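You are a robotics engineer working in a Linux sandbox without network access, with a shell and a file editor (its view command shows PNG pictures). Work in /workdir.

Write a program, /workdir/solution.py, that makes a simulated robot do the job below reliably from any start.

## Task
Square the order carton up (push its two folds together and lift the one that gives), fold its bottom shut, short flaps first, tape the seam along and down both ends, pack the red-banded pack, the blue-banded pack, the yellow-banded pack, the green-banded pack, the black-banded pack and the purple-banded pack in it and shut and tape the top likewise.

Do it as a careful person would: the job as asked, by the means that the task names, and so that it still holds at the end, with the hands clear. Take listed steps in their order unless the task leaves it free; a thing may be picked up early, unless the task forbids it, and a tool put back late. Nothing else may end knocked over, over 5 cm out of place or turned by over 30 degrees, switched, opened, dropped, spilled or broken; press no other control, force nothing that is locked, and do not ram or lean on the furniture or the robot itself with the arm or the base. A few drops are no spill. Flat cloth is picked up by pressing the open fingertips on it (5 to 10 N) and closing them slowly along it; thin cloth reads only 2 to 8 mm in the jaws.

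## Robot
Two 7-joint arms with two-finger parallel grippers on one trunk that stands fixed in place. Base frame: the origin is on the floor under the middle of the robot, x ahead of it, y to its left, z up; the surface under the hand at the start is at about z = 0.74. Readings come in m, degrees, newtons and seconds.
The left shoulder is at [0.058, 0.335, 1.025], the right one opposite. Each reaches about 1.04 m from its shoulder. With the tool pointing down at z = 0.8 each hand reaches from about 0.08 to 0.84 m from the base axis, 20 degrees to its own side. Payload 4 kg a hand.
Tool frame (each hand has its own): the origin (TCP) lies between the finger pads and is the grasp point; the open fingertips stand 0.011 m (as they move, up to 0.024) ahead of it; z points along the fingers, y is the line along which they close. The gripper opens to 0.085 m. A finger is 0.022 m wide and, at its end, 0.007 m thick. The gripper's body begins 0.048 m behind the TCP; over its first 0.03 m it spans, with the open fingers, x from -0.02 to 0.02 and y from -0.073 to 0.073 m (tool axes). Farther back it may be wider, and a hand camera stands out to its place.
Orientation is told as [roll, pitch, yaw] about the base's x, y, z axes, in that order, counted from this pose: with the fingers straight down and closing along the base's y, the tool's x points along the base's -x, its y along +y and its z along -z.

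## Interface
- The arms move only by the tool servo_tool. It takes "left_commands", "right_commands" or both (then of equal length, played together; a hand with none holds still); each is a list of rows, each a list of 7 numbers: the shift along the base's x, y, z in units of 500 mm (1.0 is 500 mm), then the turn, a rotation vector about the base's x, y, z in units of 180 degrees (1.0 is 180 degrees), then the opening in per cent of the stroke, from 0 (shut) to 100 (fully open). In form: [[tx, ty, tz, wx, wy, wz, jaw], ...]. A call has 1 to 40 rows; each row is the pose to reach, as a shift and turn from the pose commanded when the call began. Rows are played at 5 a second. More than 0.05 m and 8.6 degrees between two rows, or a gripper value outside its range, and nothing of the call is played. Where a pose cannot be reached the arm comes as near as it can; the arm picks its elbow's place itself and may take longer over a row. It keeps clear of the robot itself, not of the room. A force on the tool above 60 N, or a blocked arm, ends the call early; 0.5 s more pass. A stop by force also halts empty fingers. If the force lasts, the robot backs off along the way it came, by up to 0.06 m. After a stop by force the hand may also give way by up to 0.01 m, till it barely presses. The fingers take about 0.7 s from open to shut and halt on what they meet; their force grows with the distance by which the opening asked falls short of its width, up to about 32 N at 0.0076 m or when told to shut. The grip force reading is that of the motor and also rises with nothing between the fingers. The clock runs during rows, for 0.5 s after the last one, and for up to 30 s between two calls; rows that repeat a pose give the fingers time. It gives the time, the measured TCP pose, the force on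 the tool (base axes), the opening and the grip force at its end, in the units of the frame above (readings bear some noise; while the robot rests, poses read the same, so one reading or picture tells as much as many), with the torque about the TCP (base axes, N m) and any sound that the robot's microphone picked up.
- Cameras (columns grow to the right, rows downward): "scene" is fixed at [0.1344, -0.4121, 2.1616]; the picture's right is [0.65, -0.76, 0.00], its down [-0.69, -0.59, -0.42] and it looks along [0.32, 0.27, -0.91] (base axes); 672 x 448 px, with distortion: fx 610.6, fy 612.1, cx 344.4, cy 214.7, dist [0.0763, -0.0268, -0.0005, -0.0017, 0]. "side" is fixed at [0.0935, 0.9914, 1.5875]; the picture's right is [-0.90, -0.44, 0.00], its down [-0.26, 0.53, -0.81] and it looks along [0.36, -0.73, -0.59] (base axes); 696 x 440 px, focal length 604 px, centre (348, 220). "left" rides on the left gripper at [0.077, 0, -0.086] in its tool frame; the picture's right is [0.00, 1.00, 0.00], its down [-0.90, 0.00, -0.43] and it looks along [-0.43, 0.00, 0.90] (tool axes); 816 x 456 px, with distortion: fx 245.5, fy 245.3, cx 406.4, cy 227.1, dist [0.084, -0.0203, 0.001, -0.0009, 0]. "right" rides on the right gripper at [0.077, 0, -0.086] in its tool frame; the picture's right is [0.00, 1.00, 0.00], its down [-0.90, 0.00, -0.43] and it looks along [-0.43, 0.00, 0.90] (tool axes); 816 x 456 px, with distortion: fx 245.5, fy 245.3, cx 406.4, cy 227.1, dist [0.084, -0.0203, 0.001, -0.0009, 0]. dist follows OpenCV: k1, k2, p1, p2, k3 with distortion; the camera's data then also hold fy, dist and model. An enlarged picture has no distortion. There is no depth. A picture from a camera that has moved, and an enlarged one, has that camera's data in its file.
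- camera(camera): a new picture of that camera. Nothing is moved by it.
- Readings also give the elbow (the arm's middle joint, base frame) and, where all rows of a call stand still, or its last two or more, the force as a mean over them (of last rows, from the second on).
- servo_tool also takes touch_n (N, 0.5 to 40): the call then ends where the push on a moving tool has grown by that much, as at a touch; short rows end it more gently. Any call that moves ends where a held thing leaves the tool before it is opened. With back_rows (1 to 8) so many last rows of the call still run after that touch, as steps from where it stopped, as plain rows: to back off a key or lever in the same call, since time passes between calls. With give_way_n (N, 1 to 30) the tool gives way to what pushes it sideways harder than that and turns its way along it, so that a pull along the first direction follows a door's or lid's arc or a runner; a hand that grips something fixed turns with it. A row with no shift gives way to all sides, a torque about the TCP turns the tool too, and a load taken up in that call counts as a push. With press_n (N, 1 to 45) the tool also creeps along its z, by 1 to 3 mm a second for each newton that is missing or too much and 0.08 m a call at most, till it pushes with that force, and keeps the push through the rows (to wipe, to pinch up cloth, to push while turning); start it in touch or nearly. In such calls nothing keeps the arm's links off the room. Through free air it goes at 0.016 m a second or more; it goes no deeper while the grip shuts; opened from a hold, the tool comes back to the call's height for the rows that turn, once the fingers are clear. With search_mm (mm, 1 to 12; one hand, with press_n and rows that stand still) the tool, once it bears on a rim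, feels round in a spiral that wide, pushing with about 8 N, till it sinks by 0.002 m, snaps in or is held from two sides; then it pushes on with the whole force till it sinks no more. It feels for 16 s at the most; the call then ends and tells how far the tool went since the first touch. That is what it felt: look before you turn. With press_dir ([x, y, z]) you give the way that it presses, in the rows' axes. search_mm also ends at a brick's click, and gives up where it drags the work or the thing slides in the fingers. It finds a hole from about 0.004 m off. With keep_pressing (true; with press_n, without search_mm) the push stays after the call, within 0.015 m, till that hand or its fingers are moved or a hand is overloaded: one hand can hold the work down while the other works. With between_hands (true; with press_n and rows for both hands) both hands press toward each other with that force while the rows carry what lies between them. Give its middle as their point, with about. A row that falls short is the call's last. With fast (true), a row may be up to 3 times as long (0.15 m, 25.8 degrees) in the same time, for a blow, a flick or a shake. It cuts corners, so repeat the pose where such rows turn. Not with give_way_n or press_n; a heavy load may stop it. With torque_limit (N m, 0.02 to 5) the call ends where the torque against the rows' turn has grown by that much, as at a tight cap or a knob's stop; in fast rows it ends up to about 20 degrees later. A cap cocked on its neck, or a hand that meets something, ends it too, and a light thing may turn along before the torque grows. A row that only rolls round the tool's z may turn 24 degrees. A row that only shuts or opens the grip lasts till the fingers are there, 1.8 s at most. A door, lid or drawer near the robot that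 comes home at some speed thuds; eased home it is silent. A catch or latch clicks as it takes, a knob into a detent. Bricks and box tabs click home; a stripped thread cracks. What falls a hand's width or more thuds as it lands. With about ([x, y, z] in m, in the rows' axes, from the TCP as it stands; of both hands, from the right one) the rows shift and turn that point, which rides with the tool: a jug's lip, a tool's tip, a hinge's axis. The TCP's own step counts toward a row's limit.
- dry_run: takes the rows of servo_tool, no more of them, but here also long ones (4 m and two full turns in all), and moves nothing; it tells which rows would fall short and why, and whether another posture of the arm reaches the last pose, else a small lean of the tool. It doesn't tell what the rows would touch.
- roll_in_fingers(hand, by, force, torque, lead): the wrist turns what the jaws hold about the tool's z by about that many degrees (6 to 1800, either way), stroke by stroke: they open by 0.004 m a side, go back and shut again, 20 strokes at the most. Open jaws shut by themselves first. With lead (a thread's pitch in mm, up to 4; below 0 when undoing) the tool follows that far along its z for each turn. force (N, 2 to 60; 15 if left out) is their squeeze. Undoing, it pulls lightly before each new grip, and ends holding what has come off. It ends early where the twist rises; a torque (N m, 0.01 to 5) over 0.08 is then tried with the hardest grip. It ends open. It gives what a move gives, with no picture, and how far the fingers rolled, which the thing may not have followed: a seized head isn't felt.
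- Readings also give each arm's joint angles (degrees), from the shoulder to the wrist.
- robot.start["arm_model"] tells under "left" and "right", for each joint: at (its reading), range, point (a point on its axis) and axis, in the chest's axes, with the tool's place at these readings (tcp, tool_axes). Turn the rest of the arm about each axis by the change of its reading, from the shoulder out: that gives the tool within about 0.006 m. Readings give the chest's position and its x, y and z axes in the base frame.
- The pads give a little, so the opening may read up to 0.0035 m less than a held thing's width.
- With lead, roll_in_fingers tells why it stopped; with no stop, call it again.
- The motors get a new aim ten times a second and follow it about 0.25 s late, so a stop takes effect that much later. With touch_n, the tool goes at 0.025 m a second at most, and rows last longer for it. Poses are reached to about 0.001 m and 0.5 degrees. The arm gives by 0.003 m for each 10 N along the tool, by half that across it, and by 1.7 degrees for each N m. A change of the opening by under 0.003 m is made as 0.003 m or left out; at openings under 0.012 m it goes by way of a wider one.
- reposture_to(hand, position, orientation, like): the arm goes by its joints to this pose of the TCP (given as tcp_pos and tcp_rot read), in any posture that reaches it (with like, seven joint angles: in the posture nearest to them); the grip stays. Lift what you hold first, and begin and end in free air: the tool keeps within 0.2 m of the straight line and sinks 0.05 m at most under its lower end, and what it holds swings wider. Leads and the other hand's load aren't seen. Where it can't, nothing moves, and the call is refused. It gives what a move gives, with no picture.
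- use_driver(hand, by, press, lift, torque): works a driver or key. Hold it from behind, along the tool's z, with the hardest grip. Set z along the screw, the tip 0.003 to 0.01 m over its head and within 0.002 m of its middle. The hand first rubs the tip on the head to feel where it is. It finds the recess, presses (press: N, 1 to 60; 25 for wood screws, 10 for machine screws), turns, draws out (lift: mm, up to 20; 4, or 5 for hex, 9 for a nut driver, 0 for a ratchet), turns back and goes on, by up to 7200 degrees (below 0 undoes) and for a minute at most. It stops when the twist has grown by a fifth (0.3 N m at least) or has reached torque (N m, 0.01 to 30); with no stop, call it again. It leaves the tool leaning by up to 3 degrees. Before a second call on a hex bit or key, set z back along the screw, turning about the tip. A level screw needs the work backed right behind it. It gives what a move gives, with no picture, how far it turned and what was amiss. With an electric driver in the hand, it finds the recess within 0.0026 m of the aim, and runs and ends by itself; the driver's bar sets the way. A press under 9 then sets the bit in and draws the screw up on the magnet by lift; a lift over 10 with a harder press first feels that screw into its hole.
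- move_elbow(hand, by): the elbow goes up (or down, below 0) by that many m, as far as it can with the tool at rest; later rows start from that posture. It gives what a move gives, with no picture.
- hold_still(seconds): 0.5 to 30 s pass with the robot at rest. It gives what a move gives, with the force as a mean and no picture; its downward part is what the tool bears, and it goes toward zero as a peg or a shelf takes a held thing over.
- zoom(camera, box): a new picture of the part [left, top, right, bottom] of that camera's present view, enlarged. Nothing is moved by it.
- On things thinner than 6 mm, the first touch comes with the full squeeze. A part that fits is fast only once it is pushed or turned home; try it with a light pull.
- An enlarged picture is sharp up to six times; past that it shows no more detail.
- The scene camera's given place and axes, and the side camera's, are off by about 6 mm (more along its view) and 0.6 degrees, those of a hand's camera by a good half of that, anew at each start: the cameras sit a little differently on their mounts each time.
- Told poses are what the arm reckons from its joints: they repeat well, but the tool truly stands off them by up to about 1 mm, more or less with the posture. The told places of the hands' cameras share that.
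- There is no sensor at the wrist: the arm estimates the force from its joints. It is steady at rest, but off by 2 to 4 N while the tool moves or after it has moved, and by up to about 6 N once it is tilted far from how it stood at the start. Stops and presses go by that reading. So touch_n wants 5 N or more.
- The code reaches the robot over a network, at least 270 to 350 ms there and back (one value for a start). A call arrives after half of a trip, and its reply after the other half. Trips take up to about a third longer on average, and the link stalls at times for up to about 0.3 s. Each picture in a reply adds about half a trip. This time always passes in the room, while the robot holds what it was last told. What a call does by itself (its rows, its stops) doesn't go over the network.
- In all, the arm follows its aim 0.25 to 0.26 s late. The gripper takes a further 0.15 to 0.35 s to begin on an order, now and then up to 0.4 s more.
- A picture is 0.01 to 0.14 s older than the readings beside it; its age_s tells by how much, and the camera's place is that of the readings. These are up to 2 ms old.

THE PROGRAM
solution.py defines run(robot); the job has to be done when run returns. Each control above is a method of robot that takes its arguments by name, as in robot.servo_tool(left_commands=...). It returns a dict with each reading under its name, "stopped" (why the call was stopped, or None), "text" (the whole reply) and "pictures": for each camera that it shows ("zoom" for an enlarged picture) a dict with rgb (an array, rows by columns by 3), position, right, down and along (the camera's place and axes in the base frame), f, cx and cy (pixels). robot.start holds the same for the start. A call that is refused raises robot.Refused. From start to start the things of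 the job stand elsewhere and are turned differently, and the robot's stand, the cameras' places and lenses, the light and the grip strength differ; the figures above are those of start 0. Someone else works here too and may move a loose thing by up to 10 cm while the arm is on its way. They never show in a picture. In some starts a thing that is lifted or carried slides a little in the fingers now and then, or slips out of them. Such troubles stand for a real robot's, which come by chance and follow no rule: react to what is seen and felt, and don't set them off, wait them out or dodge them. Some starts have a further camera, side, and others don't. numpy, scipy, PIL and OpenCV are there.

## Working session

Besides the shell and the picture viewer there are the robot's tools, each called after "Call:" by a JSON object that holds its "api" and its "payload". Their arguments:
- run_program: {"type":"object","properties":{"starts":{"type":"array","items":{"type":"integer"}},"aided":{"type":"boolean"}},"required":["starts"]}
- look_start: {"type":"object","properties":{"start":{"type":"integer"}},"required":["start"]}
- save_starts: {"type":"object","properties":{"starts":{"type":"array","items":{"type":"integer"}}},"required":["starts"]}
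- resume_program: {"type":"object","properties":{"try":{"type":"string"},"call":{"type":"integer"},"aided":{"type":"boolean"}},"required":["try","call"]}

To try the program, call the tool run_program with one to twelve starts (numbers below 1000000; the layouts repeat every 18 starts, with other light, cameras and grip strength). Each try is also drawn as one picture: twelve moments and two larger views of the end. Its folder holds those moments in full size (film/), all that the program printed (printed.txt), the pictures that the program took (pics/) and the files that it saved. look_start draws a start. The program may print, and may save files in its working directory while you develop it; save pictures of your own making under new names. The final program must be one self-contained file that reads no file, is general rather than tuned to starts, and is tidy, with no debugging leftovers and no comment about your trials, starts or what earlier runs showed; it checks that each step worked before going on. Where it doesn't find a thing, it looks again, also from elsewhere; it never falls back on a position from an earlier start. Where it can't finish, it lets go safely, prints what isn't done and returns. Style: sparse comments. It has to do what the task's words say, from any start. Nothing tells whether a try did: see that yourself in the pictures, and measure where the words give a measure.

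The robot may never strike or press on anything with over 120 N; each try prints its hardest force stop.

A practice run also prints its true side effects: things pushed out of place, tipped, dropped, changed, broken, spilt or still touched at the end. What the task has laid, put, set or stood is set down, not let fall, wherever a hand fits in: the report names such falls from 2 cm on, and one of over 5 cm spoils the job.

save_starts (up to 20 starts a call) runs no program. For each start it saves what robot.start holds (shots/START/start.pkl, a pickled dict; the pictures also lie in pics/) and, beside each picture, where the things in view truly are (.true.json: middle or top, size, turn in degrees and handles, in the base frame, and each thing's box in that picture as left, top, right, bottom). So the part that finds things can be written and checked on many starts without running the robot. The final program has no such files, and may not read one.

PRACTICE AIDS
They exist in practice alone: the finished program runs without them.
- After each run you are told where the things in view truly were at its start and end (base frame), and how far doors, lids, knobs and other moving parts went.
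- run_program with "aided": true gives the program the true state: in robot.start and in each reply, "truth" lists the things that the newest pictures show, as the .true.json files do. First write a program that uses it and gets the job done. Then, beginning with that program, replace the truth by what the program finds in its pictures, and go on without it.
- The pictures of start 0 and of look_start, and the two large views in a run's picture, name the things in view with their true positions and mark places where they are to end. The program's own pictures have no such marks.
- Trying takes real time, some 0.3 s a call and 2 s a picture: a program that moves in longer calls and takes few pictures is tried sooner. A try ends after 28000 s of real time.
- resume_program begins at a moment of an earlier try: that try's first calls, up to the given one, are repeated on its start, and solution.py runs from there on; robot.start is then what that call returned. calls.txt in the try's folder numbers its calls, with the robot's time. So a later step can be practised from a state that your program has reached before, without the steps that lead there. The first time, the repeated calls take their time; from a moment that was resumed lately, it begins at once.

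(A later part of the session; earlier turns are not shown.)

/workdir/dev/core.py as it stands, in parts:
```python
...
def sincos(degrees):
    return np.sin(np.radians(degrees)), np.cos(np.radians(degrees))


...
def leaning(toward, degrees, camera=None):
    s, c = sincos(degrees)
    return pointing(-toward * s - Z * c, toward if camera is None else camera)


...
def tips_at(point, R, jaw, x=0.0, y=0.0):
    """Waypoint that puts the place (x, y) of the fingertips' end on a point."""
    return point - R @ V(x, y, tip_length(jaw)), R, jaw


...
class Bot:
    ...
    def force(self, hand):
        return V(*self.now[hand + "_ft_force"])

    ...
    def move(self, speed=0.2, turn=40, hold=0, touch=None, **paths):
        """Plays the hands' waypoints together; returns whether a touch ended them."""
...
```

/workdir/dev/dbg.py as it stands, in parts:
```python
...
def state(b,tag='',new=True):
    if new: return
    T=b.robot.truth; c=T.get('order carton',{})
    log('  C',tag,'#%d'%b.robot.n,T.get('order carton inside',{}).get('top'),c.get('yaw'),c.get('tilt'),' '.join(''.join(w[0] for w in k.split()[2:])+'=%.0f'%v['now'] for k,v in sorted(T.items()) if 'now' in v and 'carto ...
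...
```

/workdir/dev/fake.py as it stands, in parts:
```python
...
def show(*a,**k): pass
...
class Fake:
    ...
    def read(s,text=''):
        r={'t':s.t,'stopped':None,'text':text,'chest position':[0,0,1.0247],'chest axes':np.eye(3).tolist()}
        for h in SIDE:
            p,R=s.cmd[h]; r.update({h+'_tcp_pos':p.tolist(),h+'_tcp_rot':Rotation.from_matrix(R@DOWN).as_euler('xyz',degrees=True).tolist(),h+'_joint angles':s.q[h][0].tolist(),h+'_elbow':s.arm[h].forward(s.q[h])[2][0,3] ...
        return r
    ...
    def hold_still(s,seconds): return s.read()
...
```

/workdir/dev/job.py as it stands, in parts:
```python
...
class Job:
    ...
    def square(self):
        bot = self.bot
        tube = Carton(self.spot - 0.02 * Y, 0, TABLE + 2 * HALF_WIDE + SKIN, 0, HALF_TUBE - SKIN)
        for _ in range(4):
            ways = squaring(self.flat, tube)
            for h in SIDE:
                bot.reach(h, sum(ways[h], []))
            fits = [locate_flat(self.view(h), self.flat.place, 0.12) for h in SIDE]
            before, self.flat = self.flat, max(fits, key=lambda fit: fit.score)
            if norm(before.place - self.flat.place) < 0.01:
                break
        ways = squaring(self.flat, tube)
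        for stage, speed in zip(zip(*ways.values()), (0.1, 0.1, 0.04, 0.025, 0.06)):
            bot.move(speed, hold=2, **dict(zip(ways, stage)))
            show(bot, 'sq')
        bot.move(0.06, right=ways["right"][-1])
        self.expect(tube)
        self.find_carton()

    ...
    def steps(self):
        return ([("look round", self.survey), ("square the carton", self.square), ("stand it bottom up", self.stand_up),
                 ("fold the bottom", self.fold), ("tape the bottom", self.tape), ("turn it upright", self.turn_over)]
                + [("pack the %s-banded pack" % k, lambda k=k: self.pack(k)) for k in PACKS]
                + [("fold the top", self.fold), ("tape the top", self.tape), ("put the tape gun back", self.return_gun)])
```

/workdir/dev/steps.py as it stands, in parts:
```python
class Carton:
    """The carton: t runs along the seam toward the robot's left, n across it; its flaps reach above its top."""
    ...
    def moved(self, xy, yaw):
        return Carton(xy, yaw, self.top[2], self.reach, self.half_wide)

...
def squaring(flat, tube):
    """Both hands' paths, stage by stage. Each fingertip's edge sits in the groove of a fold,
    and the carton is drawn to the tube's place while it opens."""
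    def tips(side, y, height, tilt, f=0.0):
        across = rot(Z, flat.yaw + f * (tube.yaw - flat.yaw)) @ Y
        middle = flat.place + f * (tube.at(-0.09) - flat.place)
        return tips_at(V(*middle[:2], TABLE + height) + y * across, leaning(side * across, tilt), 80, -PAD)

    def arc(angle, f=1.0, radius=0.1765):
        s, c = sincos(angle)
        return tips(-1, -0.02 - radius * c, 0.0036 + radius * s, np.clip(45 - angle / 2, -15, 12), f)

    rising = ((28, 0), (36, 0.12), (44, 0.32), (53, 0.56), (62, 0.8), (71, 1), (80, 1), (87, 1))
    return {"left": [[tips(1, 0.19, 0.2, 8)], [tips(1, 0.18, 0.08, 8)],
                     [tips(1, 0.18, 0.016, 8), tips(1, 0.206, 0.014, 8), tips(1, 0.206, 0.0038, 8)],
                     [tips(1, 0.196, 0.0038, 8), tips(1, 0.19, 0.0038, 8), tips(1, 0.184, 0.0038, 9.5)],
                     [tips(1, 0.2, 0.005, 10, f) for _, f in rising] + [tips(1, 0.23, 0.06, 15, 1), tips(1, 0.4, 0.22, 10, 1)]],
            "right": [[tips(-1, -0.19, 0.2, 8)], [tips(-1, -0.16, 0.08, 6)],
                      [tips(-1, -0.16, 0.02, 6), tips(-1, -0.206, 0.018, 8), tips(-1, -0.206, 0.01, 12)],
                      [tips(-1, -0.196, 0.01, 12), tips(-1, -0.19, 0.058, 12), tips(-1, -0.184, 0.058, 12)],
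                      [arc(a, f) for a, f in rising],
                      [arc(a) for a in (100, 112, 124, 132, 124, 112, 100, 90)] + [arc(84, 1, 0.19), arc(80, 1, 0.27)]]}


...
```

```bash
cd /workdir && cat runs/047*/log.txt | cut -c1-220
```

```text
== 0 look round #0 t0
  elbow left -0.126 [-26  54 -98  82  55 100 118]
  elbow right -0.115 [ -30   55 -102   85   55  102  118]
   fix [ 2.   2.4  2.2 -0.6 -5.1  1. ] [ 0.6 -2.3  2.1 -7.   4.1 -1.1] wall -0.665 spot [0.585 0.03  0.74 ] scores [75, 76, 71, 70, 84, 75, 80, 44, 45]
== 1 square the carton #18 t49
   see #21 flat [ 0.592 -0.074] 1/0.0 (68) err [-3.5 -3.9] 0.7
   see #22 flat [ 0.598 -0.071] -1/0.0 (77) err [ 3.3 -1. ] -0.5
   see #25 flat [ 0.598 -0.072] -0/0.0 (69) err [ 2.7 -1.7] -0.5
   see #26 flat [ 0.597 -0.071] -0/0.0 (77) err [ 2.1 -0.6] -0.5
sq #27  | l [599 132 955] F[ 3.4 -0.3 -1.6] w68 | r [ 596 -274  955] F[ 0.9  0.2 -1.3] w68
sq #28  | l [598 123 835] F[ 2.3 -1.7  0. ] w68 | r [ 596 -243  836] F[-2.   0.9  0.3] w68
sq #29  | l [599 149 759] F[ 1.4 -0.1  1.9] w68 | r [ 595 -291  764] F[-0.9  1.4 -0.5] w68
sq #30  | l [601 138 758] F[ 2.2 17.2  2.3] w68 | r [ 596 -279  813] F[ -2.6 -12.4   1.8] w68
sq #32  | l [585 334 974] F[ 2.4 -1.   0.5] w68 | r [ 585 -121  940] F[-0.5 -1.1  3.3] w69
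   see #35 locate [ 0.595 -0.054] 0/0.0 (62) err [ 10.7 -21. ] 0.4
  C  #35 [0.522, 0.003, 0.833] -90.0 0 lw=66
== 2 stand it bottom up #35 t114
  elbow left 0.209 [-29  52 -44  93 -27  46 108]
  elbow right 0.021 [ 26  34 -29  57  24  86 -50]
  elbow right 0.07 [-39  54 -45  88 -19  57 108]
squeeze #45  | l [565  87 876] F[1.3 9.8 0.6] w52 | r [ 567 -186  876] F[ 1.3 -8.  -1.6] w52
turned #46  | l [582 163 942] F[ 4.4  0.4 -3.1] w51 | r [628 -97 942] F[-0.5  0.3  1.4] w51
   see #51 locate [0.564 0.068] 8/-2.5 (70) err [-34.8  15.7] 2.3
  C  #51 [0.53, 0.111, 0.833] -84.0 0 fbf=1 ftf=1 lw=44
pinch #54  | l [ 548  178 1043] F[ 3.8 -2.2  1.6] w0 | r [ 420 -340 1060] F[-2.2  0.5 -0.9] w85
   see #59 locate [0.564 0.068] 8/-2.3 (70) err [-34.6  15.9] 2.2
  C  #59 [0.53, 0.111, 0.833] -84.0 0 fbf=1 ftf=1 lw=44
pinch #62  | l [ 548  179 1043] F[ 2.9 -1.3 -1.9] w0 | r [ 420 -340 1060] F[-0.5  0.8  0.3] w85
   see #67 locate [0.562 0.067] 10/-3.9 (70) err [-36.5  15.1] 3.7
  C  #67 [0.53, 0.111, 0.833] -84.0 0 fbf=1 ftf=1 lw=44
pinch #70  | l [ 543  177 1043] F[ 3.3 -1.  -0.1] w0 | r [ 420 -340 1060] F[-1.3  0.2 -0.1] w85
TROUBLE the carton does not stay in place [('stand_up', 1039), ('settle', 1050)]
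```

View /workdir/runs/047_start0/film.png

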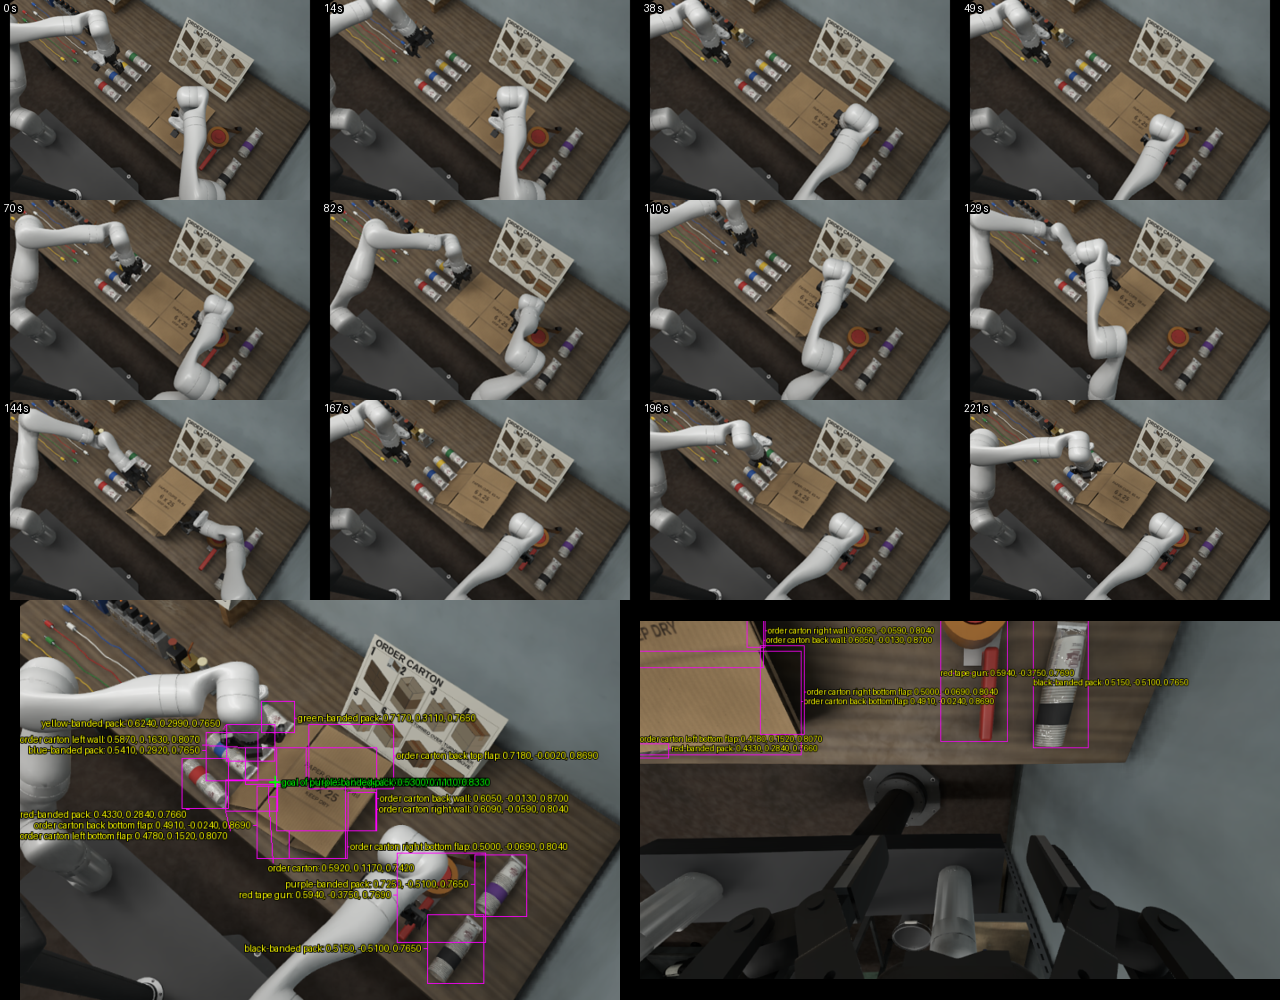

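```bash
cd /workdir && ls runs/047_start0 | head -40 | tr '\n' ' '; echo; ls runs | tr '\n' ' '; echo; ls runs/010*; grep -l "135\|132" runs/*/printed.txt | head; cat runs/047_start0/calls.txt | sed -n 27,36p | cut -c1-200
```

```text
calls.txt film film.png joints.json log.txt pics printed.txt solution.py state1.txt state2.txt v001.pkl v001.png v002.pkl v002.png v005.pkl v005.png v007.pkl v007.png v009.pkl v009.png v013.pkl v013.png v015.pkl v015.png v017.pkl v017.png v021.pkl v021.png v022.pkl v022.png v025.pkl v025.png v026.pkl v026.png v035.pkl v035.png v051.pkl v051.png v059.pkl v059.png 
002_start0 003_start0 004_start0 005_start0 006_start0 007_start0 008_start0 009_start0 010_start0 011_start0 012_start0 013_start0 014_start0 015_start0 016_start0 017_start0 018_start0 019_start0 020_start0 021_start0 022_start0 022_start18 022_start36 022_start54 023_start0 024_start0 025_start0 026_start0 027_start0 028_start0 029_start0 030_start0 031_start0 032_start0 033_start0 034_start0 035_start36 036_start36 037_start0 038_start0 039_start0 040_start0 041_start0 042_start0 043_start0 044_start0 045_start0 046_start0 047_start0 
calls.txt
film
film.png
pics
printed.txt
solution.py
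runs/008_start0/printed.txt
runs/012_start0/printed.txt
runs/016_start0/printed.txt
runs/023_start0/printed.txt
runs/024_start0/printed.txt
runs/038_start0/printed.txt
27 78.9 s servo_tool
28 81.5 s servo_tool
29 86.0 s servo_tool
30 90.1 s servo_tool
31 99.0 s servo_tool
32 101.8 s servo_tool
33 110.3 s servo_tool
34 114.5 s servo_tool
35 114.8 s camera
36 121.5 s servo_tool
```

```bash
cd /workdir && grep -n "def " dev/lib0.py | head -50; grep -n -A28 "def square" dev/lib0.py
```

```text
7:def V(*a): return np.array(a, float)
8:def unit(v): v=np.asarray(v,float); return v/np.linalg.norm(v)
9:def rot(ax, deg): return Rot.from_rotvec(unit(ax)*np.radians(deg)).as_matrix()
10:def rvec(R): return Rot.from_matrix(R).as_rotvec()
11:def frame(z, y):
14:    def __init__(s, robot):
21:    def take(s,r):
25:    def pose(s,h):
27:    def force(s,h): return np.array(s.last[h+'_ft_force'])
28:    def go(s, left=None, right=None, v=0.2, w=40, hold=0, **kw):
62:    def show(s,tag,hands=('left','right')):
64:    def save(s,r,k,name):
68:    def pic(s,cam,name): return s.save(s.take(s.r.camera(camera=cam)),cam,name)
69:    def zoom(s,cam,box,name): return s.save(s.take(s.r.zoom(camera=cam,box=[int(b) for b in box])),'zoom',name)
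70:    def zoom_at(s,cam,P,half,name):
76:    def carton(s,tag=''):
79:def project(c,P):
86:def cam_pose(target, look, dist, right):
95:def fk(h,q):
100:def elbow_at(h,p,R,sw):
106:def ik(h,p,R,q,sw=20,n=30):
115:def swing_path(h,q,p0,R0,p1,R1):
126:def transit(s,left=None,right=None,**kw):
132:def hand(z,cam):
135:def tip(jaw): return 0.0245-0.05715*(1-np.sqrt(1-((jaw*0.000425-0.005)/0.05715)**2))
136:def at(P,R,jaw,x=0,y=0,z=0):
139:def look(s,tag='',cam='scene',name=None):
145:def goo(s,**kw):
151:def sc(a): return np.sin(np.radians(a)),np.cos(np.radians(a))
152:def gunT(s):
155:def swing(h,q):
158:def joints(s,h='right'): q=s.last[h+'_joint angles']; print('  q',h[0],np.round(q).astype(int),'sw',swing(h,q))
160:def posture(h,p,R,sw):
165:def repost(s,h,pose,sw=45,j6=1):
174:def gunpose(O,t,u,h,lam,sl=45,g=V(0.045,0,0.002)):
```

```bash
cd /workdir && for r in 012 013 014 015 016 017; do echo "--- $r"; grep -n -A22 "^def run" runs/${r}_start0/solution.py | grep -c . ; grep -n "0.176\|.176" runs/${r}_start0/solution.py | grep -v "^[0-9]*:AM" | cut -c1-250; done
```

```text
--- 012
11
156:    def arc(a,yl=0.07,r=0.176):
--- 013
15
--- 014
21
--- 015
22
--- 016
17
--- 017
23
```

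```bash
cd /workdir && sed -n '/^def run/,$p' runs/012_start0/solution.py | cut -c1-260; cut -c1-200 runs/012_start0/printed.txt | head -24; sed -n '/^def run/,$p' runs/011_start0/solution.py | cut -c1-260;  cut -c1-200 runs/011_start0/printed.txt | tail -22
```

```text
def run(robot):
    b=Bot(robot)
    def RR(t): s,c=sc(t); return hand(V(0,s,-c),-Y)
    def R(y,z,t=0): return at(V(0.595,y,z),RR(t),80,-0.011)
    def arc(a,yl=0.07,r=0.176):
        s,c=sc(a); return R(yl-0.22-r*c,0.7436+r*s,max(-15,45-a/2))
    b.cmd['right']=arc(120)[:2]; b.look()
    for a in (130,140,130,120,110,100,90):
        b.goo(right=arc(a,r=0.177),v=0.06); b.show(a,['right']); b.look()
    b.goo(right=arc(90,r=0.22),v=0.06); b.look()
    b.zoom_at('side',V(0.595,-0.05,0.82),0.2,'s1')
  C  [0.595, -0.048, 0.742] -90.0 0 bw=57.8 lw=122.2 rw=122.2
130 | r [595 -41 898] F[-1.1 -1.6  2.7] w68
  C  [0.595, -0.045, 0.742] -90.0 0 bw=48.4 lw=131.6 rw=131.6
140 | r [598 -24 890] F[-2.7 -8.4 19. ] w70
  C  [0.598, -0.035, 0.742] -90.0 0 bw=45.0 lw=135.0 rw=135.0
  !resync right 0.0012 0.3 stopped in row 3 (right hand): the held thing left the tool; the comma
130 | r [595 -42 898] F[-1.   0.7  1.4] w68
  C  [0.594, -0.046, 0.742] -90.0 0 bw=48.4 lw=131.6 rw=131.6
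120 | r [595 -68 916] F[-3.2  2.2  1.9] w68
  C  [0.594, -0.046, 0.742] -90.0 0 bw=58.3 lw=121.7 rw=121.7
110 | r [595 -98 930] F[0.3 1.6 2.3] w68
  C  [0.594, -0.047, 0.742] -90.0 0 bw=68.2 lw=111.8 rw=111.8
100 | r [ 595 -130  937] F[-0.4  2.5  5.3] w68
  C  [0.594, -0.047, 0.742] -90.0 0 bw=78.1 lw=101.9 rw=101.9
90 | r [ 595 -162  940] F[-0.6  1.3  4.4] w68
  C  [0.594, -0.047, 0.742] -90.0 0 bw=88.0 lw=92.0 rw=92.0
  C  [0.594, -0.046, 0.742] -90.0 0 bw=93.7 lw=86.3 rw=86.3
def run(robot):
    b=Bot(robot)
    def RL(t): s,c=sc(t); return hand(V(0,-s,-c),Y)
    def RR(t): s,c=sc(t); return hand(V(0,s,-c),-Y)
    def L(y,z,t=0): return at(V(0.595,y,z),RL(t),80,-0.011)
    def R(y,z,t=0): return at(V(0.595,y,z),RR(t),80,-0.011)
    b.cmd={'left':L(0.114,0.7438,9.5)[:2],'right':R(-0.254,0.798,12)[:2]}
    def arc(a,yl,r=0.176):
        s,c=sc(a); return R(yl-0.22-r*c,0.7436+r*s,min(12,45-a/2))
    for a,yl in ((28,0.122),(40,0.11),(55,0.09),(70,0.07),(80,0.07),(90,0.07)):
        b.goo(left=L(yl,0.745,max(10,a-75)),right=arc(a,yl),v=0.06); b.show(a); b.look()
    b.zoom_at('side',V(0.595,-0.05,0.82),0.2,'s0')
    b.go(left=[L(0.13,0.76,15),L(0.3,0.95,0)])
    for a in (100,110,120,110,100,90):
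        b.goo(right=arc(a,yl),v=0.06); b.show(a,['right']); b.look()
    b.goo(right=arc(90,yl,0.22),v=0.06); b.look()
    b.take(robot.hold_still(seconds=10)); b.look()
    b.zoom_at('side',V(0.595,-0.05,0.82),0.2,'s1')
55 | l [595 107 758] F[ 2.6  2.8 -3.2] w68 | r [ 596 -248  903] F[ 0.3 -3.1  0. ] w68
  C  [0.595, -0.018, 0.742] -90.0 0 bw=126.4 lw=53.6 rw=53.6
70 | l [596  87 758] F[ 2.2  3.  -1.7] w68 | r [ 595 -226  926] F[-0.7 -3.   1.4] w68
  C  [0.595, -0.039, 0.742] -90.0 0 bw=111.0 lw=69.0 rw=69.0
80 | l [596  88 759] F[ 1.9  5.6 -2.1] w68 | r [ 596 -197  935] F[-0.7 -7.8  3.2] w68
  C  [0.596, -0.039, 0.742] -90.0 0 bw=101.8 lw=78.2 rw=78.2
90 | l [597  90 759] F[2.6 5.5 1.6] w68 | r [ 596 -165  940] F[-1.7 -6.5  3.5] w69
  C  [0.597, -0.058, 0.743] -90.0 0 bw=85.5 lw=94.5 rw=94.5
100 | r [ 595 -129  936] F[-0.5 -0.3  3.5] w68
  C  [0.595, -0.051, 0.742] -90.0 0 bw=76.8 lw=103.2 rw=103.2
110 | r [595 -97 928] F[-1.6  0.9  1.9] w68
  C  [0.595, -0.049, 0.742] -90.0 0 bw=67.7 lw=112.3 rw=112.3
120 | r [595 -68 916] F[-1.9 -0.2  2.4] w68
  C  [0.595, -0.048, 0.742] -90.0 0 bw=57.8 lw=122.2 rw=122.2
110 | r [595 -97 929] F[-1.4 -0.1  3.3] w68
  C  [0.595, -0.048, 0.742] -90.0 0 bw=67.9 lw=112.1 rw=112.1
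100 | r [ 595 -130  937] F[-1.8  1.6  5.5] w69
  C  [0.595, -0.048, 0.742] -90.0 0 bw=78.0 lw=102.0 rw=102.0
90 | r [ 595 -162  940] F[-1.6 -0.6  6.7] w69
  C  [0.595, -0.048, 0.742] -90.0 0 bw=87.7 lw=92.3 rw=92.3
  C  [0.595, -0.047, 0.742] -90.0 0 bw=117.7 lw=62.3 rw=62.3
  C  [0.595, -0.047, 0.742] -90.0 0 bw=117.7 lw=62.3 rw=62.3
```

```bash
cd /workdir && for r in 013 014 015 016 017 018 019 020 023 038 041 043 046; do echo "$r: $(grep -o 'lw=[0-9.]*' runs/${r}_start0/printed.txt | cut -c4- | tr '\n' ' ' | cut -c1-200)"; done; sed -n '/^def run/,$p' runs/015_start0/solution.py | cut -c1-220
```

```text
013: 86.0 85.3 85.5 80.4 81.2 62.7 65.9 66.1 66.1 66.8 66.8 68.0 68.4 68.4 
014: 86.3 86.3 86.3 86.3 86.3 
015: 87.1 89.1 89.4 89.4 89.4 
016: 88.6 88.3 88.2 87.9 88.0 88.0 87.9 87.9 87.9 87.9 87.9 87.9 88.0 87.9 87.9 87.9 
017: 89.4 89.1 89.0 89.0 89.1 89.1 89.1 89.1 89.1 89.1 89.1 89.1 
018: 89.1 89.1 89.1 89.1 89.3 89.3 89.3 89.3 
019: 
020: 89.5 89.4 89.4 89.4 89.4 89.4 
023: 89.5 89.5 89.5 
038: 88 88 
041: 88 88 88 88 88 
043: 88 88 88 
046: 
def run(robot):
    b=Bot(robot)
    S={'left':1,'right':-1}
    R0={h:hand(-S[h]*Y,V(0.35,0,1)) for h in S}
    C0=V(0.594,-0.052,0.832)
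    def G(h,gap): return V(0.594,-0.0545+S[h]*(0.1136+gap),0.868)
    b.go(left=(V(0.6,0.25,1.05),),right=(V(0.6,-0.25,1.05),))
    b.transit(**{h:at(G(h,0.03)+0.12*Z,R0[h],70) for h in S}); print(b.last['left_joint angles'],b.last['right_joint angles'])
    b.go(**{h:[at(G(h,0.02),R0[h],70),at(G(h,0.005),R0[h],70)] for h in S})
    b.go(**{h:at(G(h,-0.003),R0[h],70) for h in S},v=0.02); b.show('grip'); b.look()
    W={h:[] for h in S}
    for a in np.arange(0,91,7.5):
        s,c=sc(a); C=V(0.594-0.03*a/90,-0.052,0.74+0.092*c+0.16*s+0.012); Q=rot(Y,a)
        for h in S: W[h].append(at(C+Q@(G(h,-0.003)-C0),Q@R0[h],70))
    b.go(**W,v=0.1,w=25); b.show('turned'); b.look();  print(b.last['left_joint angles'],b.last['right_joint angles'])
    b.zoom_at('side',V(0.595,-0.05,0.9),0.25,'s0')
    b.go(**{h:(b.cmd[h][0]-0.012*Z,) for h in S},v=0.03); b.show('set'); b.look()
    b.goo(**{h:(b.cmd[h][0]+0.03*Y*S[h],) for h in S},v=0.05); b.look()
    b.go(**{h:(b.cmd[h][0]+0.22*Z,) for h in S}); b.look()
    b.zoom_at('side',V(0.595,-0.05,0.9),0.25,'s1')
    for t in b.truth.values():
        if 'flap' in t['name']: print(t['name'],t['pivot'],t['axis'])
```

```bash
cd /workdir && cat > dev/x.py <<'E'
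def exp(j,first):
    b=j.bot; flat=j.flat._replace(place=V(0.597,-0.071,0.75),yaw=-0.5)
    tube = Carton(j.spot - 0.02 * Y, 0, TABLE + 2 * HALF_WIDE + SKIN, 0, HALF_TUBE - SKIN)
    def tips(side, y, height, tilt, f=1.0):
        middle = tube.at(-0.09)
        return tips_at(V(*middle[:2], TABLE + height) + y * Y, leaning(side * Y, tilt), 80, -PAD)
    def arc(angle, radius=0.1765):
        s, c = sincos(angle)
        return tips(-1, -0.02 - radius * c, 0.0036 + radius * s, np.clip(45 - angle / 2, -15, 12))
    def st(t): b.robot.camera(camera='scene'); state(b,'%s F%s'%(t,b.force('right')),new=False)
    st('start')
    for top,rel in ((125,95),(132,95),(136,95),(136,105),(140,90)):
        b.move(0.06,right=[arc(90,0.2),arc(90)]) if top==0 else None
        b.move(0.06,hold=2,right=[arc(a) for a in (100,112,124,top)]); st(top)
        b.move(0.06,right=[arc(a) for a in (124,112,rel)]); st(rel)
        b.move(0.03,hold=3,right=arc(rel,0.2)); st('free')
        lw=b.robot.truth['order carton left wall']['now']; y=b.robot.truth['order carton']['centre'][1]
        tube=tube.moved((tube.top[0],y),0)
        b.move(0.06,right=[arc(lw,0.21),arc(lw-2,0.19),arc(lw)]+[arc(a) for a in np.arange(lw+8,95,8)]); st('again')
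E
./mk2 047 1
```

```text
== 1 square the carton #18 t49
```

Call:
{"api": "resume_program", "payload": {"try": "047_start0", "call": 32, "aided": true}}

```text
start 0: the program ran to its end; ended at 154 s after 26 calls; force stops 0; side effects: order carton right is still touched; picture: runs/048_start0/film.png
truly, at the start (base frame, m): order carton middle [0.595, 0.02, 0.742], turned -90.0 degrees; red-banded pack middle [0.457, 0.276, 0.765], turned 0.0 degrees; order carton inside top [0.533, 0.02, 0.833], turned -90.0 degrees; blue-banded pack middle [0.542, 0.276, 0.765], turned 0.0 degrees; yellow-banded pack middle [0.627, 0.276, 0.765], turned 0.0 degrees; green-banded pack middle [0.712, 0.276, 0.765], turned 0.0 degrees; black-banded pack middle [0.515, -0.51, 0.765], turned 90.0 degrees; purple-banded pack middle [0.725, -0.51, 0.765], turned 90.0 degrees; order carton back bottom flap middle [0.481, -0.16, 0.752], turned to 0.0 degrees (shut 90.0, open 0.0); order carton back wall middle [0.595, -0.16, 0.752], turned to 178.0 degrees (shut 90.0, open 0.0); red tape gun middle [0.594, -0.374, 0.769], turned 0.0 degrees; order carton left bottom flap middle [0.485, 0.04, 0.749], turned to 0.0 degrees (shut 90.0, open 0.0); order carton left wall middle [0.595, 0.04, 0.749], turned to 2.0 degrees (shut 90.0, open 0.0); order carton front bottom flap middle [0.481, 0.02, 0.742], turned to 0.0 degrees (shut 90.0, open 0.0); order carton back top flap middle [0.709, -0.16, 0.752], turned to 0.0 degrees (shut 90.0, open 0.0); order carton left top flap middle [0.705, 0.04, 0.749], turned to 0.0 degrees (shut 90.0, open 0.0)
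truly, at the end (base frame, m): order carton middle [0.588, 0.099, 0.742], turned -90.0 degrees; red-banded pack middle [0.452, 0.312, 0.765], turned 11.0 degrees; order carton inside top [0.526, 0.099, 0.833], turned -90.0 degrees; blue-banded pack middle [0.538, 0.312, 0.765], turned 11.0 degrees; yellow-banded pack middle [0.622, 0.312, 0.765], turned 10.0 degrees; green-banded pack middle [0.708, 0.31, 0.765], turned 10.0 degrees; black-banded pack middle [0.515, -0.51, 0.765], turned 90.0 degrees; purple-banded pack middle [0.725, -0.51, 0.765], turned 90.0 degrees; order carton right wall middle [0.588, 0.04, 0.818], turned to 125.9 degrees (shut 90.0, open 0.0); order carton back wall middle [0.589, 0.204, 0.891], turned to 54.1 degrees (shut 90.0, open 0.0); order carton right bottom flap middle [0.478, 0.041, 0.817], turned to -0.0 degrees (shut 90.0, open 0.0); order carton right top flap middle [0.697, 0.039, 0.817], turned to -0.0 degrees (shut 90.0, open 0.0); order carton back bottom flap middle [0.475, 0.205, 0.891], turned to 0.0 degrees (shut 90.0, open 0.0); order carton left wall middle [0.589, 0.263, 0.815], turned to 125.9 degrees (shut 90.0, open 0.0); order carton back top flap middle [0.702, 0.204, 0.891], turned to 0.0 degrees (shut 90.0, open 0.0); order carton front bottom flap middle [0.474, 0.099, 0.742], turned to 0.0 degrees (shut 90.0, open 0.0)
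truly, parts that move: order carton back bottom flap turns from 90 (shut) to 0 (open) degrees: 0 at the start, 0 to 0 on the way, 0 at the end; order carton back wall turns from 90 (shut) to 0 (open) degrees: 178 at the start, 48.6 to 178 on the way, 54.1 at the end; order carton left bottom flap turns from 90 (shut) to 0 (open) degrees: 0 at the start, 0 to 0 on the way, 0 at the end; order carton left wall turns from 90 (shut) to 0 (open) degrees: 2 at the start, 2 to 128.6 on the way, 125.9 at the end; order carton front bottom flap turns from 90 (shut) to 0 (open) degrees: 0 at the start, 0 to 0 on the way, 0 at the end; order carton back top flap turns from 90 (shut) to 0 (open) degrees: 0 at the start, 0 to 0 on the way, 0 at the end; order carton left top flap turns from 90 (shut) to 0 (open) degrees: 0 at the start, 0 to 0 on the way, -0 at the end; order carton front top flap turns from 90 (shut) to 0 (open) degrees: 0 at the start, 0 to 0.2 on the way, 0.2 at the end
TROUBLE a pose is out of reach [('move', 248), ('play', 282)]
```

```bash
cd /workdir && cat runs/048*/log.txt | cut -c1-160
```

```text
  C start F[-0.5 -1.1  3.3] #19 [0.521, -0.012, 0.833] -90.0 0 lw=93
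  C 125 F[-0.6 -2.4  0.6] #21 [0.522, -0.001, 0.833] -90.0 0 lw=128
  C 95 F[-1.6  1.9  8.2] #23 [0.522, -0.001, 0.833] -90.0 0 lw=99
  C free F[-0.2  0.2 -0.9] #25 [0.522, 0.002, 0.833] -90.0 0 lw=70
  C again F[-0.3 -0.7 -0.3] #27 [0.522, 0.017, 0.833] -90.0 0 lw=90
  C 132 F[-1.7 -1.8  0.8] #29 [0.523, 0.042, 0.833] -90.0 0 lw=90
  C 95 F[-0.8  3.  -0.8] #31 [0.523, 0.054, 0.833] -90.0 0 lw=79
  C free F[-1.3 -0.1  0.5] #33 [0.523, 0.054, 0.833] -90.0 0 lw=70
  C again F[ 0.3 -0.2 -0.6] #35 [0.524, 0.075, 0.833] -90.0 0 lw=88
  C 136 F[-0.6 -1.1  1. ] #37 [0.524, 0.079, 0.833] -90.0 0 lw=88
  C 95 F[0.3 0.5 0.6] #39 [0.525, 0.083, 0.833] -90.0 0 lw=87
  C free F[-1.5 -0.1 -0.5] #41 [0.525, 0.083, 0.833] -90.0 0 lw=79
  C again F[-1.3 -1.   1. ] #43 [0.524, 0.09, 0.833] -90.0 0 lw=93
  #44 servo ['right hand out of reach, approached as far as the arm can: row 12 (row 12: joint 4 at its end (1 is at the shoulder); short by 0.0']
TROUBLE a pose is out of reach [('move', 248), ('play', 282)]
```

```bash
cd /workdir && cat > dev/x.py <<'E'
def exp(j,first):
    b=j.bot; flat=j.flat._replace(place=V(0.597,-0.071,0.75),yaw=-0.5)
    tube = Carton(j.spot - 0.02 * Y, 0, TABLE + 2 * HALF_WIDE + SKIN, 0, HALF_TUBE - SKIN)
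    def tips(side, y, height, tilt, f=1.0):
        middle = tube.at(-0.09)
        return tips_at(V(*middle[:2], TABLE + height) + y * Y, leaning(side * Y, tilt), 80, -PAD)
    def arc(angle, radius=0.1765):
        s, c = sincos(angle)
        return tips(-1, -0.02 - radius * c, 0.0036 + radius * s, np.clip(45 - angle / 2, -15, 12))
    def st(t): b.robot.camera(camera='side'); state(b,'%s F%s'%(t,b.force('right')),new=False)
    for a in (100,112,124,130,135,140,130,120,110,100,90):
        b.move(0.06,right=arc(a,0.177)); st(a)
    for r in (0.18,0.184,0.19,0.21):
        b.move(0.03,right=arc(90,r)); st(r)
    b.robot.hold_still(seconds=10); st('later')
E
./mk2 047 1
```

```text
== 1 square the carton #18 t49
```

Call:
{"api": "resume_program", "payload": {"try": "047_start0", "call": 32, "aided": true}}

```text
start 0: the program ran to its end; ended at 145 s after 33 calls; force stops 0; side effects: none; picture: runs/049_start0/film.png
truly, at the start (base frame, m): order carton middle [0.595, 0.02, 0.742], turned -90.0 degrees; red-banded pack middle [0.457, 0.276, 0.765], turned 0.0 degrees; order carton inside top [0.533, 0.02, 0.833], turned -90.0 degrees; blue-banded pack middle [0.542, 0.276, 0.765], turned 0.0 degrees; yellow-banded pack middle [0.627, 0.276, 0.765], turned 0.0 degrees; green-banded pack middle [0.712, 0.276, 0.765], turned 0.0 degrees; black-banded pack middle [0.515, -0.51, 0.765], turned 90.0 degrees; purple-banded pack middle [0.725, -0.51, 0.765], turned 90.0 degrees; order carton back bottom flap middle [0.481, -0.16, 0.752], turned to 0.0 degrees (shut 90.0, open 0.0); order carton back wall middle [0.595, -0.16, 0.752], turned to 178.0 degrees (shut 90.0, open 0.0); red tape gun middle [0.594, -0.374, 0.769], turned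 0.0 degrees; order carton left bottom flap middle [0.485, 0.04, 0.749], turned to 0.0 degrees (shut 90.0, open 0.0); order carton left wall middle [0.595, 0.04, 0.749], turned to 2.0 degrees (shut 90.0, open 0.0); order carton front bottom flap middle [0.481, 0.02, 0.742], turned to 0.0 degrees (shut 90.0, open 0.0); order carton back top flap middle [0.709, -0.16, 0.752], turned to 0.0 degrees (shut 90.0, open 0.0); order carton left top flap middle [0.705, 0.04, 0.749], turned to 0.0 degrees (shut 90.0, open 0.0)
truly, at the end (base frame, m): order carton middle [0.584, 0.003, 0.742], turned -90.0 degrees; red-banded pack middle [0.457, 0.276, 0.765], turned 0.0 degrees; blue-banded pack middle [0.542, 0.276, 0.765], turned 0.0 degrees; yellow-banded pack middle [0.627, 0.276, 0.765], turned 0.0 degrees; green-banded pack middle [0.712, 0.276, 0.765], turned 0.0 degrees; black-banded pack middle [0.515, -0.51, 0.765], turned 90.0 degrees; purple-banded pack middle [0.725, -0.51, 0.765], turned 90.0 degrees; order carton back wall middle [0.584, 0.004, 0.925], turned to 89.8 degrees (shut 90.0, open 0.0); order carton right wall middle [0.584, -0.108, 0.834], turned to 90.2 degrees (shut 90.0, open 0.0); order carton back top flap middle [0.698, 0.003, 0.925], turned to 0.0 degrees (shut 90.0, open 0.0); order carton back bottom flap middle [0.471, 0.004, 0.925], turned to 0.0 degrees (shut 90.0, open 0.0); order carton right top flap middle [0.694, -0.109, 0.834], turned to 0.0 degrees (shut 90.0, open 0.0); order carton right bottom flap middle [0.474, -0.108, 0.834], turned to 0.0 degrees (shut 90.0, open 0.0); order carton left wall middle [0.585, 0.115, 0.834], turned to 90.2 degrees (shut 90.0, open 0.0); order carton front bottom flap middle [0.471, 0.003,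 0.742], turned to 0.0 degrees (shut 90.0, open 0.0); order carton left top flap middle [0.695, 0.115, 0.834], turned to -0.0 degrees (shut 90.0, open 0.0)
truly, parts that move: order carton back bottom flap turns from 90 (shut) to 0 (open) degrees: 0 at the start, 0 to 0 on the way, 0 at the end; order carton back wall turns from 90 (shut) to 0 (open) degrees: 178 at the start, 45 to 178 on the way, 89.8 at the end; order carton left bottom flap turns from 90 (shut) to 0 (open) degrees: 0 at the start, 0 to 0 on the way, 0 at the end; order carton left wall turns from 90 (shut) to 0 (open) degrees: 2 at the start, 2 to 135 on the way, 90.2 at the end; order carton front bottom flap turns from 90 (shut) to 0 (open) degrees: 0 at the start, 0 to 0 on the way, 0 at the end; order carton back top flap turns from 90 (shut) to 0 (open) degrees: 0 at the start, 0 to 0 on the way, 0 at the end; order carton left top flap turns from 90 (shut) to 0 (open) degrees: 0 at the start, 0 to 0 on the way, -0 at the end; order carton right wall turns from 90 (shut) to 0 (open) degrees: 93.3 at the start, 90.2 to 135 on the way, 90.2 at the end
```

```bash
cd /workdir && cat runs/049*/log.txt | cut -c1-160
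```

```text
  C 100 F[-1.7 -0.4  2.4] #20 [0.521, -0.01, 0.833] -90.0 0 lw=106
  C 112 F[-0.4 -2.6  2.1] #22 [0.521, -0.01, 0.833] -90.0 0 lw=116
  C 124 F[-0.8 -1.3  0.3] #24 [0.521, -0.01, 0.833] -90.0 0 lw=128
  C 130 F[ 0.1 -1.   2.2] #26 [0.521, -0.01, 0.833] -90.0 0 lw=133
  C 135 F[-0.5 -4.3  8.5] #28 [0.521, -0.01, 0.833] -90.0 0 lw=135
  C 140 F[-2.3 -7.8 25.1] #30 [0.521, -0.01, 0.833] -90.0 0 lw=135
  #31 servo ['stopped in row 3 (right hand): the held thing left the tool; the commanded pose is now the measured one']
  C 130 F[-0.8  0.  -1.2] #33 [0.521, -0.01, 0.833] -90.0 0 lw=132
  C 120 F[-0.6  0.   1. ] #35 [0.521, -0.01, 0.833] -90.0 0 lw=122
  C 110 F[-1.8  1.5  1.6] #37 [0.521, -0.01, 0.833] -90.0 0 lw=112
  C 100 F[-2.2  1.8  3.4] #39 [0.521, -0.01, 0.833] -90.0 0 lw=102
  C 90 F[-1.5  1.9  5.4] #41 [0.522, 0.003, 0.833] -90.0 0 lw=92
  C 0.18 F[-0.9  1.7  1.9] #43 [0.522, 0.003, 0.833] -90.0 0 lw=92
  C 0.184 F[-1.5 -0.1 -0.5] #45 [0.522, 0.003, 0.833] -90.0 0 lw=90
  C 0.19 F[ 0.5 -0.7 -1.6] #47 [0.522, 0.003, 0.833] -90.0 0 lw=90
  C 0.21 F[-0.5  0.7 -1.3] #49 [0.522, 0.003, 0.833] -90.0 0 lw=90
  C later F[-0.5  0.7 -1.3] #51 [0.522, 0.003, 0.833] -90.0 0 lw=90
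```

```bash
cd /workdir && : > dev/x.py && python3 - <<'E'
p='dev/steps.py'; s=open(p).read()
s=s.replace("""                      [arc(a) for a in (100, 112, 124, 132, 124, 112, 100, 90)] + [arc(84, 1, 0.19), arc(80, 1, 0.27)]]}""",
"""                      [arc(a) for a in (100, 112, 124, 130, 137)], [arc(a) for a in (130, 120, 110, 100, 90)],
                      [arc(90, 1, 0.19)], [arc(90, 1, 0.27)]]}""")
s=s.replace("radius=0.1765","radius=0.177")
open(p,'w').write(s)
p='dev/job.py'; s=open(p).read()
s=s.replace("""        bot.move(0.06, right=ways["right"][-1])
""","""        for stage, speed in zip(ways["right"][-4:], (0.05, 0.05, 0.015, 0.15)):
            bot.move(speed, hold=4, right=stage)
            show(bot, 'sq')
""")
open(p,'w').write(s)
E
./mk2 047 1
```

```text
== 1 square the carton #18 t49
```

Call:
{"api": "resume_program", "payload": {"try": "047_start0", "call": 18, "aided": true}}

```text
start 0: the program ran to its end; ended at 220 s after 59 calls; force stops 0; side effects: none; picture: runs/050_start0/film.png
truly, at the start (base frame, m): order carton middle [0.595, 0.02, 0.742], turned -90.0 degrees; red-banded pack middle [0.457, 0.276, 0.765], turned 0.0 degrees; order carton inside top [0.533, 0.02, 0.833], turned -90.0 degrees; blue-banded pack middle [0.542, 0.276, 0.765], turned 0.0 degrees; yellow-banded pack middle [0.627, 0.276, 0.765], turned 0.0 degrees; green-banded pack middle [0.712, 0.276, 0.765], turned 0.0 degrees; black-banded pack middle [0.515, -0.51, 0.765], turned 90.0 degrees; purple-banded pack middle [0.725, -0.51, 0.765], turned 90.0 degrees; order carton back bottom flap middle [0.481, -0.16, 0.752], turned to 0.0 degrees (shut 90.0, open 0.0); order carton back wall middle [0.595, -0.16, 0.752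], turned to 178.0 degrees (shut 90.0, open 0.0); red tape gun middle [0.594, -0.374, 0.769], turned 0.0 degrees; order carton left bottom flap middle [0.485, 0.04, 0.749], turned to 0.0 degrees (shut 90.0, open 0.0); order carton left wall middle [0.595, 0.04, 0.749], turned to 2.0 degrees (shut 90.0, open 0.0); order carton front bottom flap middle [0.481, 0.02, 0.742], turned to 0.0 degrees (shut 90.0, open 0.0); order carton back top flap middle [0.709, -0.16, 0.752], turned to 0.0 degrees (shut 90.0, open 0.0); order carton left top flap middle [0.705, 0.04, 0.749], turned to 0.0 degrees (shut 90.0, open 0.0)
truly, at the end (base frame, m): order carton middle [0.538, 0.069, 0.899], turned -89.0 degrees; red-banded pack middle [0.457, 0.276, 0.765], turned 0.0 degrees; order carton inside top [0.63, 0.07, 0.961], turned -89.0 degrees; blue-banded pack middle [0.546, 0.288, 0.765], turned 3.0 degrees; yellow-banded pack middle [0.627, 0.276, 0.765], turned 0.0 degrees; green-banded pack middle [0.712, 0.276, 0.765], turned 0.0 degrees; black-banded pack middle [0.515, -0.51, 0.765], turned 90.0 degrees; purple-banded pack middle [0.725, -0.51, 0.765], turned 90.0 degrees; order carton front bottom flap middle [0.54, 0.069, 1.013], turned to 1.5 degrees (shut 90.0, open 0.0); order carton left bottom flap middle [0.628, 0.166, 1.009], turned to -0.5 degrees (shut 90.0, open 0.0); order carton right bottom flap middle [0.63, -0.058, 1.009], turned to -0.0 degrees (shut 90.0, open 0.0); order carton back bottom flap middle [0.72, 0.039, 1.013], turned to 0.0 degrees (shut 90.0, open 0.0); order carton left wall middle [0.628, 0.166, 0.899], turned to 79.7 degrees (shut 90.0, open 0.0); order carton right wall middle [0.63, -0.058, 0.899], turned to 79.7 degrees (shut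 90.0, open 0.0); order carton back wall middle [0.72, 0.039, 0.899], turned to 100.3 degrees (shut 90.0, open 0.0); order carton front top flap middle [0.539, 0.069, 0.785], turned to 0.7 degrees (shut 90.0, open 0.0)
truly, parts that move: order carton back bottom flap turns from 90 (shut) to 0 (open) degrees: 0 at the start, 0 to 0 on the way, 0 at the end; order carton back wall turns from 90 (shut) to 0 (open) degrees: 178 at the start, 45 to 178 on the way, 100.3 at the end; order carton left bottom flap turns from 90 (shut) to 0 (open) degrees: 0 at the start, -0.5 to 0 on the way, -0.5 at the end; order carton left wall turns from 90 (shut) to 0 (open) degrees: 2 at the start, 2 to 135 on the way, 79.7 at the end; order carton front bottom flap turns from 90 (shut) to 0 (open) degrees: 0 at the start, -0.9 to 1.5 on the way, 1.5 at the end; order carton back top flap turns from 90 (shut) to 0 (open) degrees: 0 at the start, 0 to 0.1 on the way, 0.1 at the end; order carton left top flap turns from 90 (shut) to 0 (open) degrees: 0 at the start, 0 to 0 on the way, -0 at the end; order carton front top flap turns from 90 (shut) to 0 (open) degrees: 0 at the start, 0 to 0.7 on the way, 0.7 at the end
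1@18 2@39
TROUBLE the carton does not stay in place [('stand_up', 1042), ('settle', 1053)]
```

```bash
cd /workdir; cat runs/050*/log.txt | grep -v "^  elbow" | cut -c1-160
```

```text
== 1 square the carton #18 t49
   see #21 flat [ 0.592 -0.074] 1/0.0 (69) err [-2.9 -3.6] 0.7
   see #22 flat [ 0.598 -0.071] -1/0.0 (77) err [ 3.  -1.3] -0.6
   see #25 flat [ 0.59  -0.074] 0/0.0 (67) err [-4.5 -4.4] 0.3
   see #26 flat [ 0.597 -0.071] -1/0.0 (77) err [ 2.5 -0.7] -0.6
sq #27  | l [599 132 955] F[ 1.4 -0.5 -2.8] w68 | r [ 596 -273  954] F[-0.2 -0.4 -0.6] w68
sq #28  | l [598 123 835] F[ 2.4  1.1 -0.6] w68 | r [ 596 -243  835] F[-0.2  1.2 -0.1] w68
sq #29  | l [599 149 759] F[ 0.1 -1.2  0.6] w68 | r [ 595 -290  764] F[-0.6 -0.4 -1.2] w68
sq #30  | l [601 138 758] F[ 0.2 14.   1.6] w68 | r [ 596 -278  812] F[ -0.7 -13.2  -0.4] w68
sq #32  | l [584 334 974] F[ 2.2 -1.2 -1.1] w68 | r [ 585 -120  939] F[ 0.8 -2.2  4.7] w69
sq #33  | l [584 334 974] F[ 1.6 -0.8 -1.5] w68 | r [586  21 890] F[-1.9 -5.4 11.7] w69
  #34 servo ['stopped in row 4 (right hand): the held thing left the tool; the commanded pose is now the measured one']
sq #35  | l [585 334 975] F[ 1.8 -1.  -1.2] w68 | r [ 584 -112  940] F[-1.3  1.9  4. ] w69
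sq #36  | l [585 334 975] F[ 1.8 -1.1 -1.2] w68 | r [ 585 -111  950] F[-0.9  1.   1.1] w68
sq #37  | l [585 334 974] F[ 1.8 -1.1 -1.2] w68 | r [ 585 -112 1030] F[-1.   1.2 -0.7] w68
   see #39 locate [ 0.587 -0.025] -1/0.0 (62) err [  1.8 -15.9] -0.7
  C  #39 [0.523, 0.005, 0.833] -90.0 0 lw=82
== 2 stand it bottom up #39 t113
squeeze #49  | l [560 117 876] F[ 2.2  7.4 -3.2] w52 | r [ 556 -155  876] F[ 0.1 -6.4  1.3] w52
turned #50  | l [582 168 941] F[ 1.6  6.2 -2.1] w52 | r [ 630 -101  941] F[ 0.6 -7.4 -0.3] w52
   see #55 locate [ 0.591 -0.011] 12/-2.7 (61) err [  7.9 -41.7] 2.2
  C  #55 [0.583, 0.036, 0.961] -80.0 90 lw=86
pinch #58  | l [ 568   98 1043] F[ 4.4 -0.9 -0.4] w0 | r [ 420 -340 1060] F[-1.1  2.1 -0.6] w85
   see #63 locate [ 0.532 -0.07 ] 56/-0.8 (53) err [ -41.8 -106.8] 45.3
  C  #63 [0.572, 0.046, 0.961] -79.0 90 fbf=-1 lw=84
pinch #66  | l [ 439   -7 1042] F[ 1.9 -0.8  1.6] w0 | r [ 420 -340 1060] F[-1.8  0.8 -0.6] w85
   see #71 locate [ 0.472 -0.035] 16/-5.2 (52) err [-150.2  -91.9] 15.8
  C  #71 [0.624, 0.073, 0.961] -90.0 90 fbf=1 ftf=1 lw=80
pinch #74  | l [ 442   73 1043] F[ 2.3 -1.6  1.4] w0 | r [ 420 -340 1060] F[-0.6  1.3 -0.3] w85
TROUBLE the carton does not stay in place [('stand_up', 1042), ('settle', 1053)]
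```

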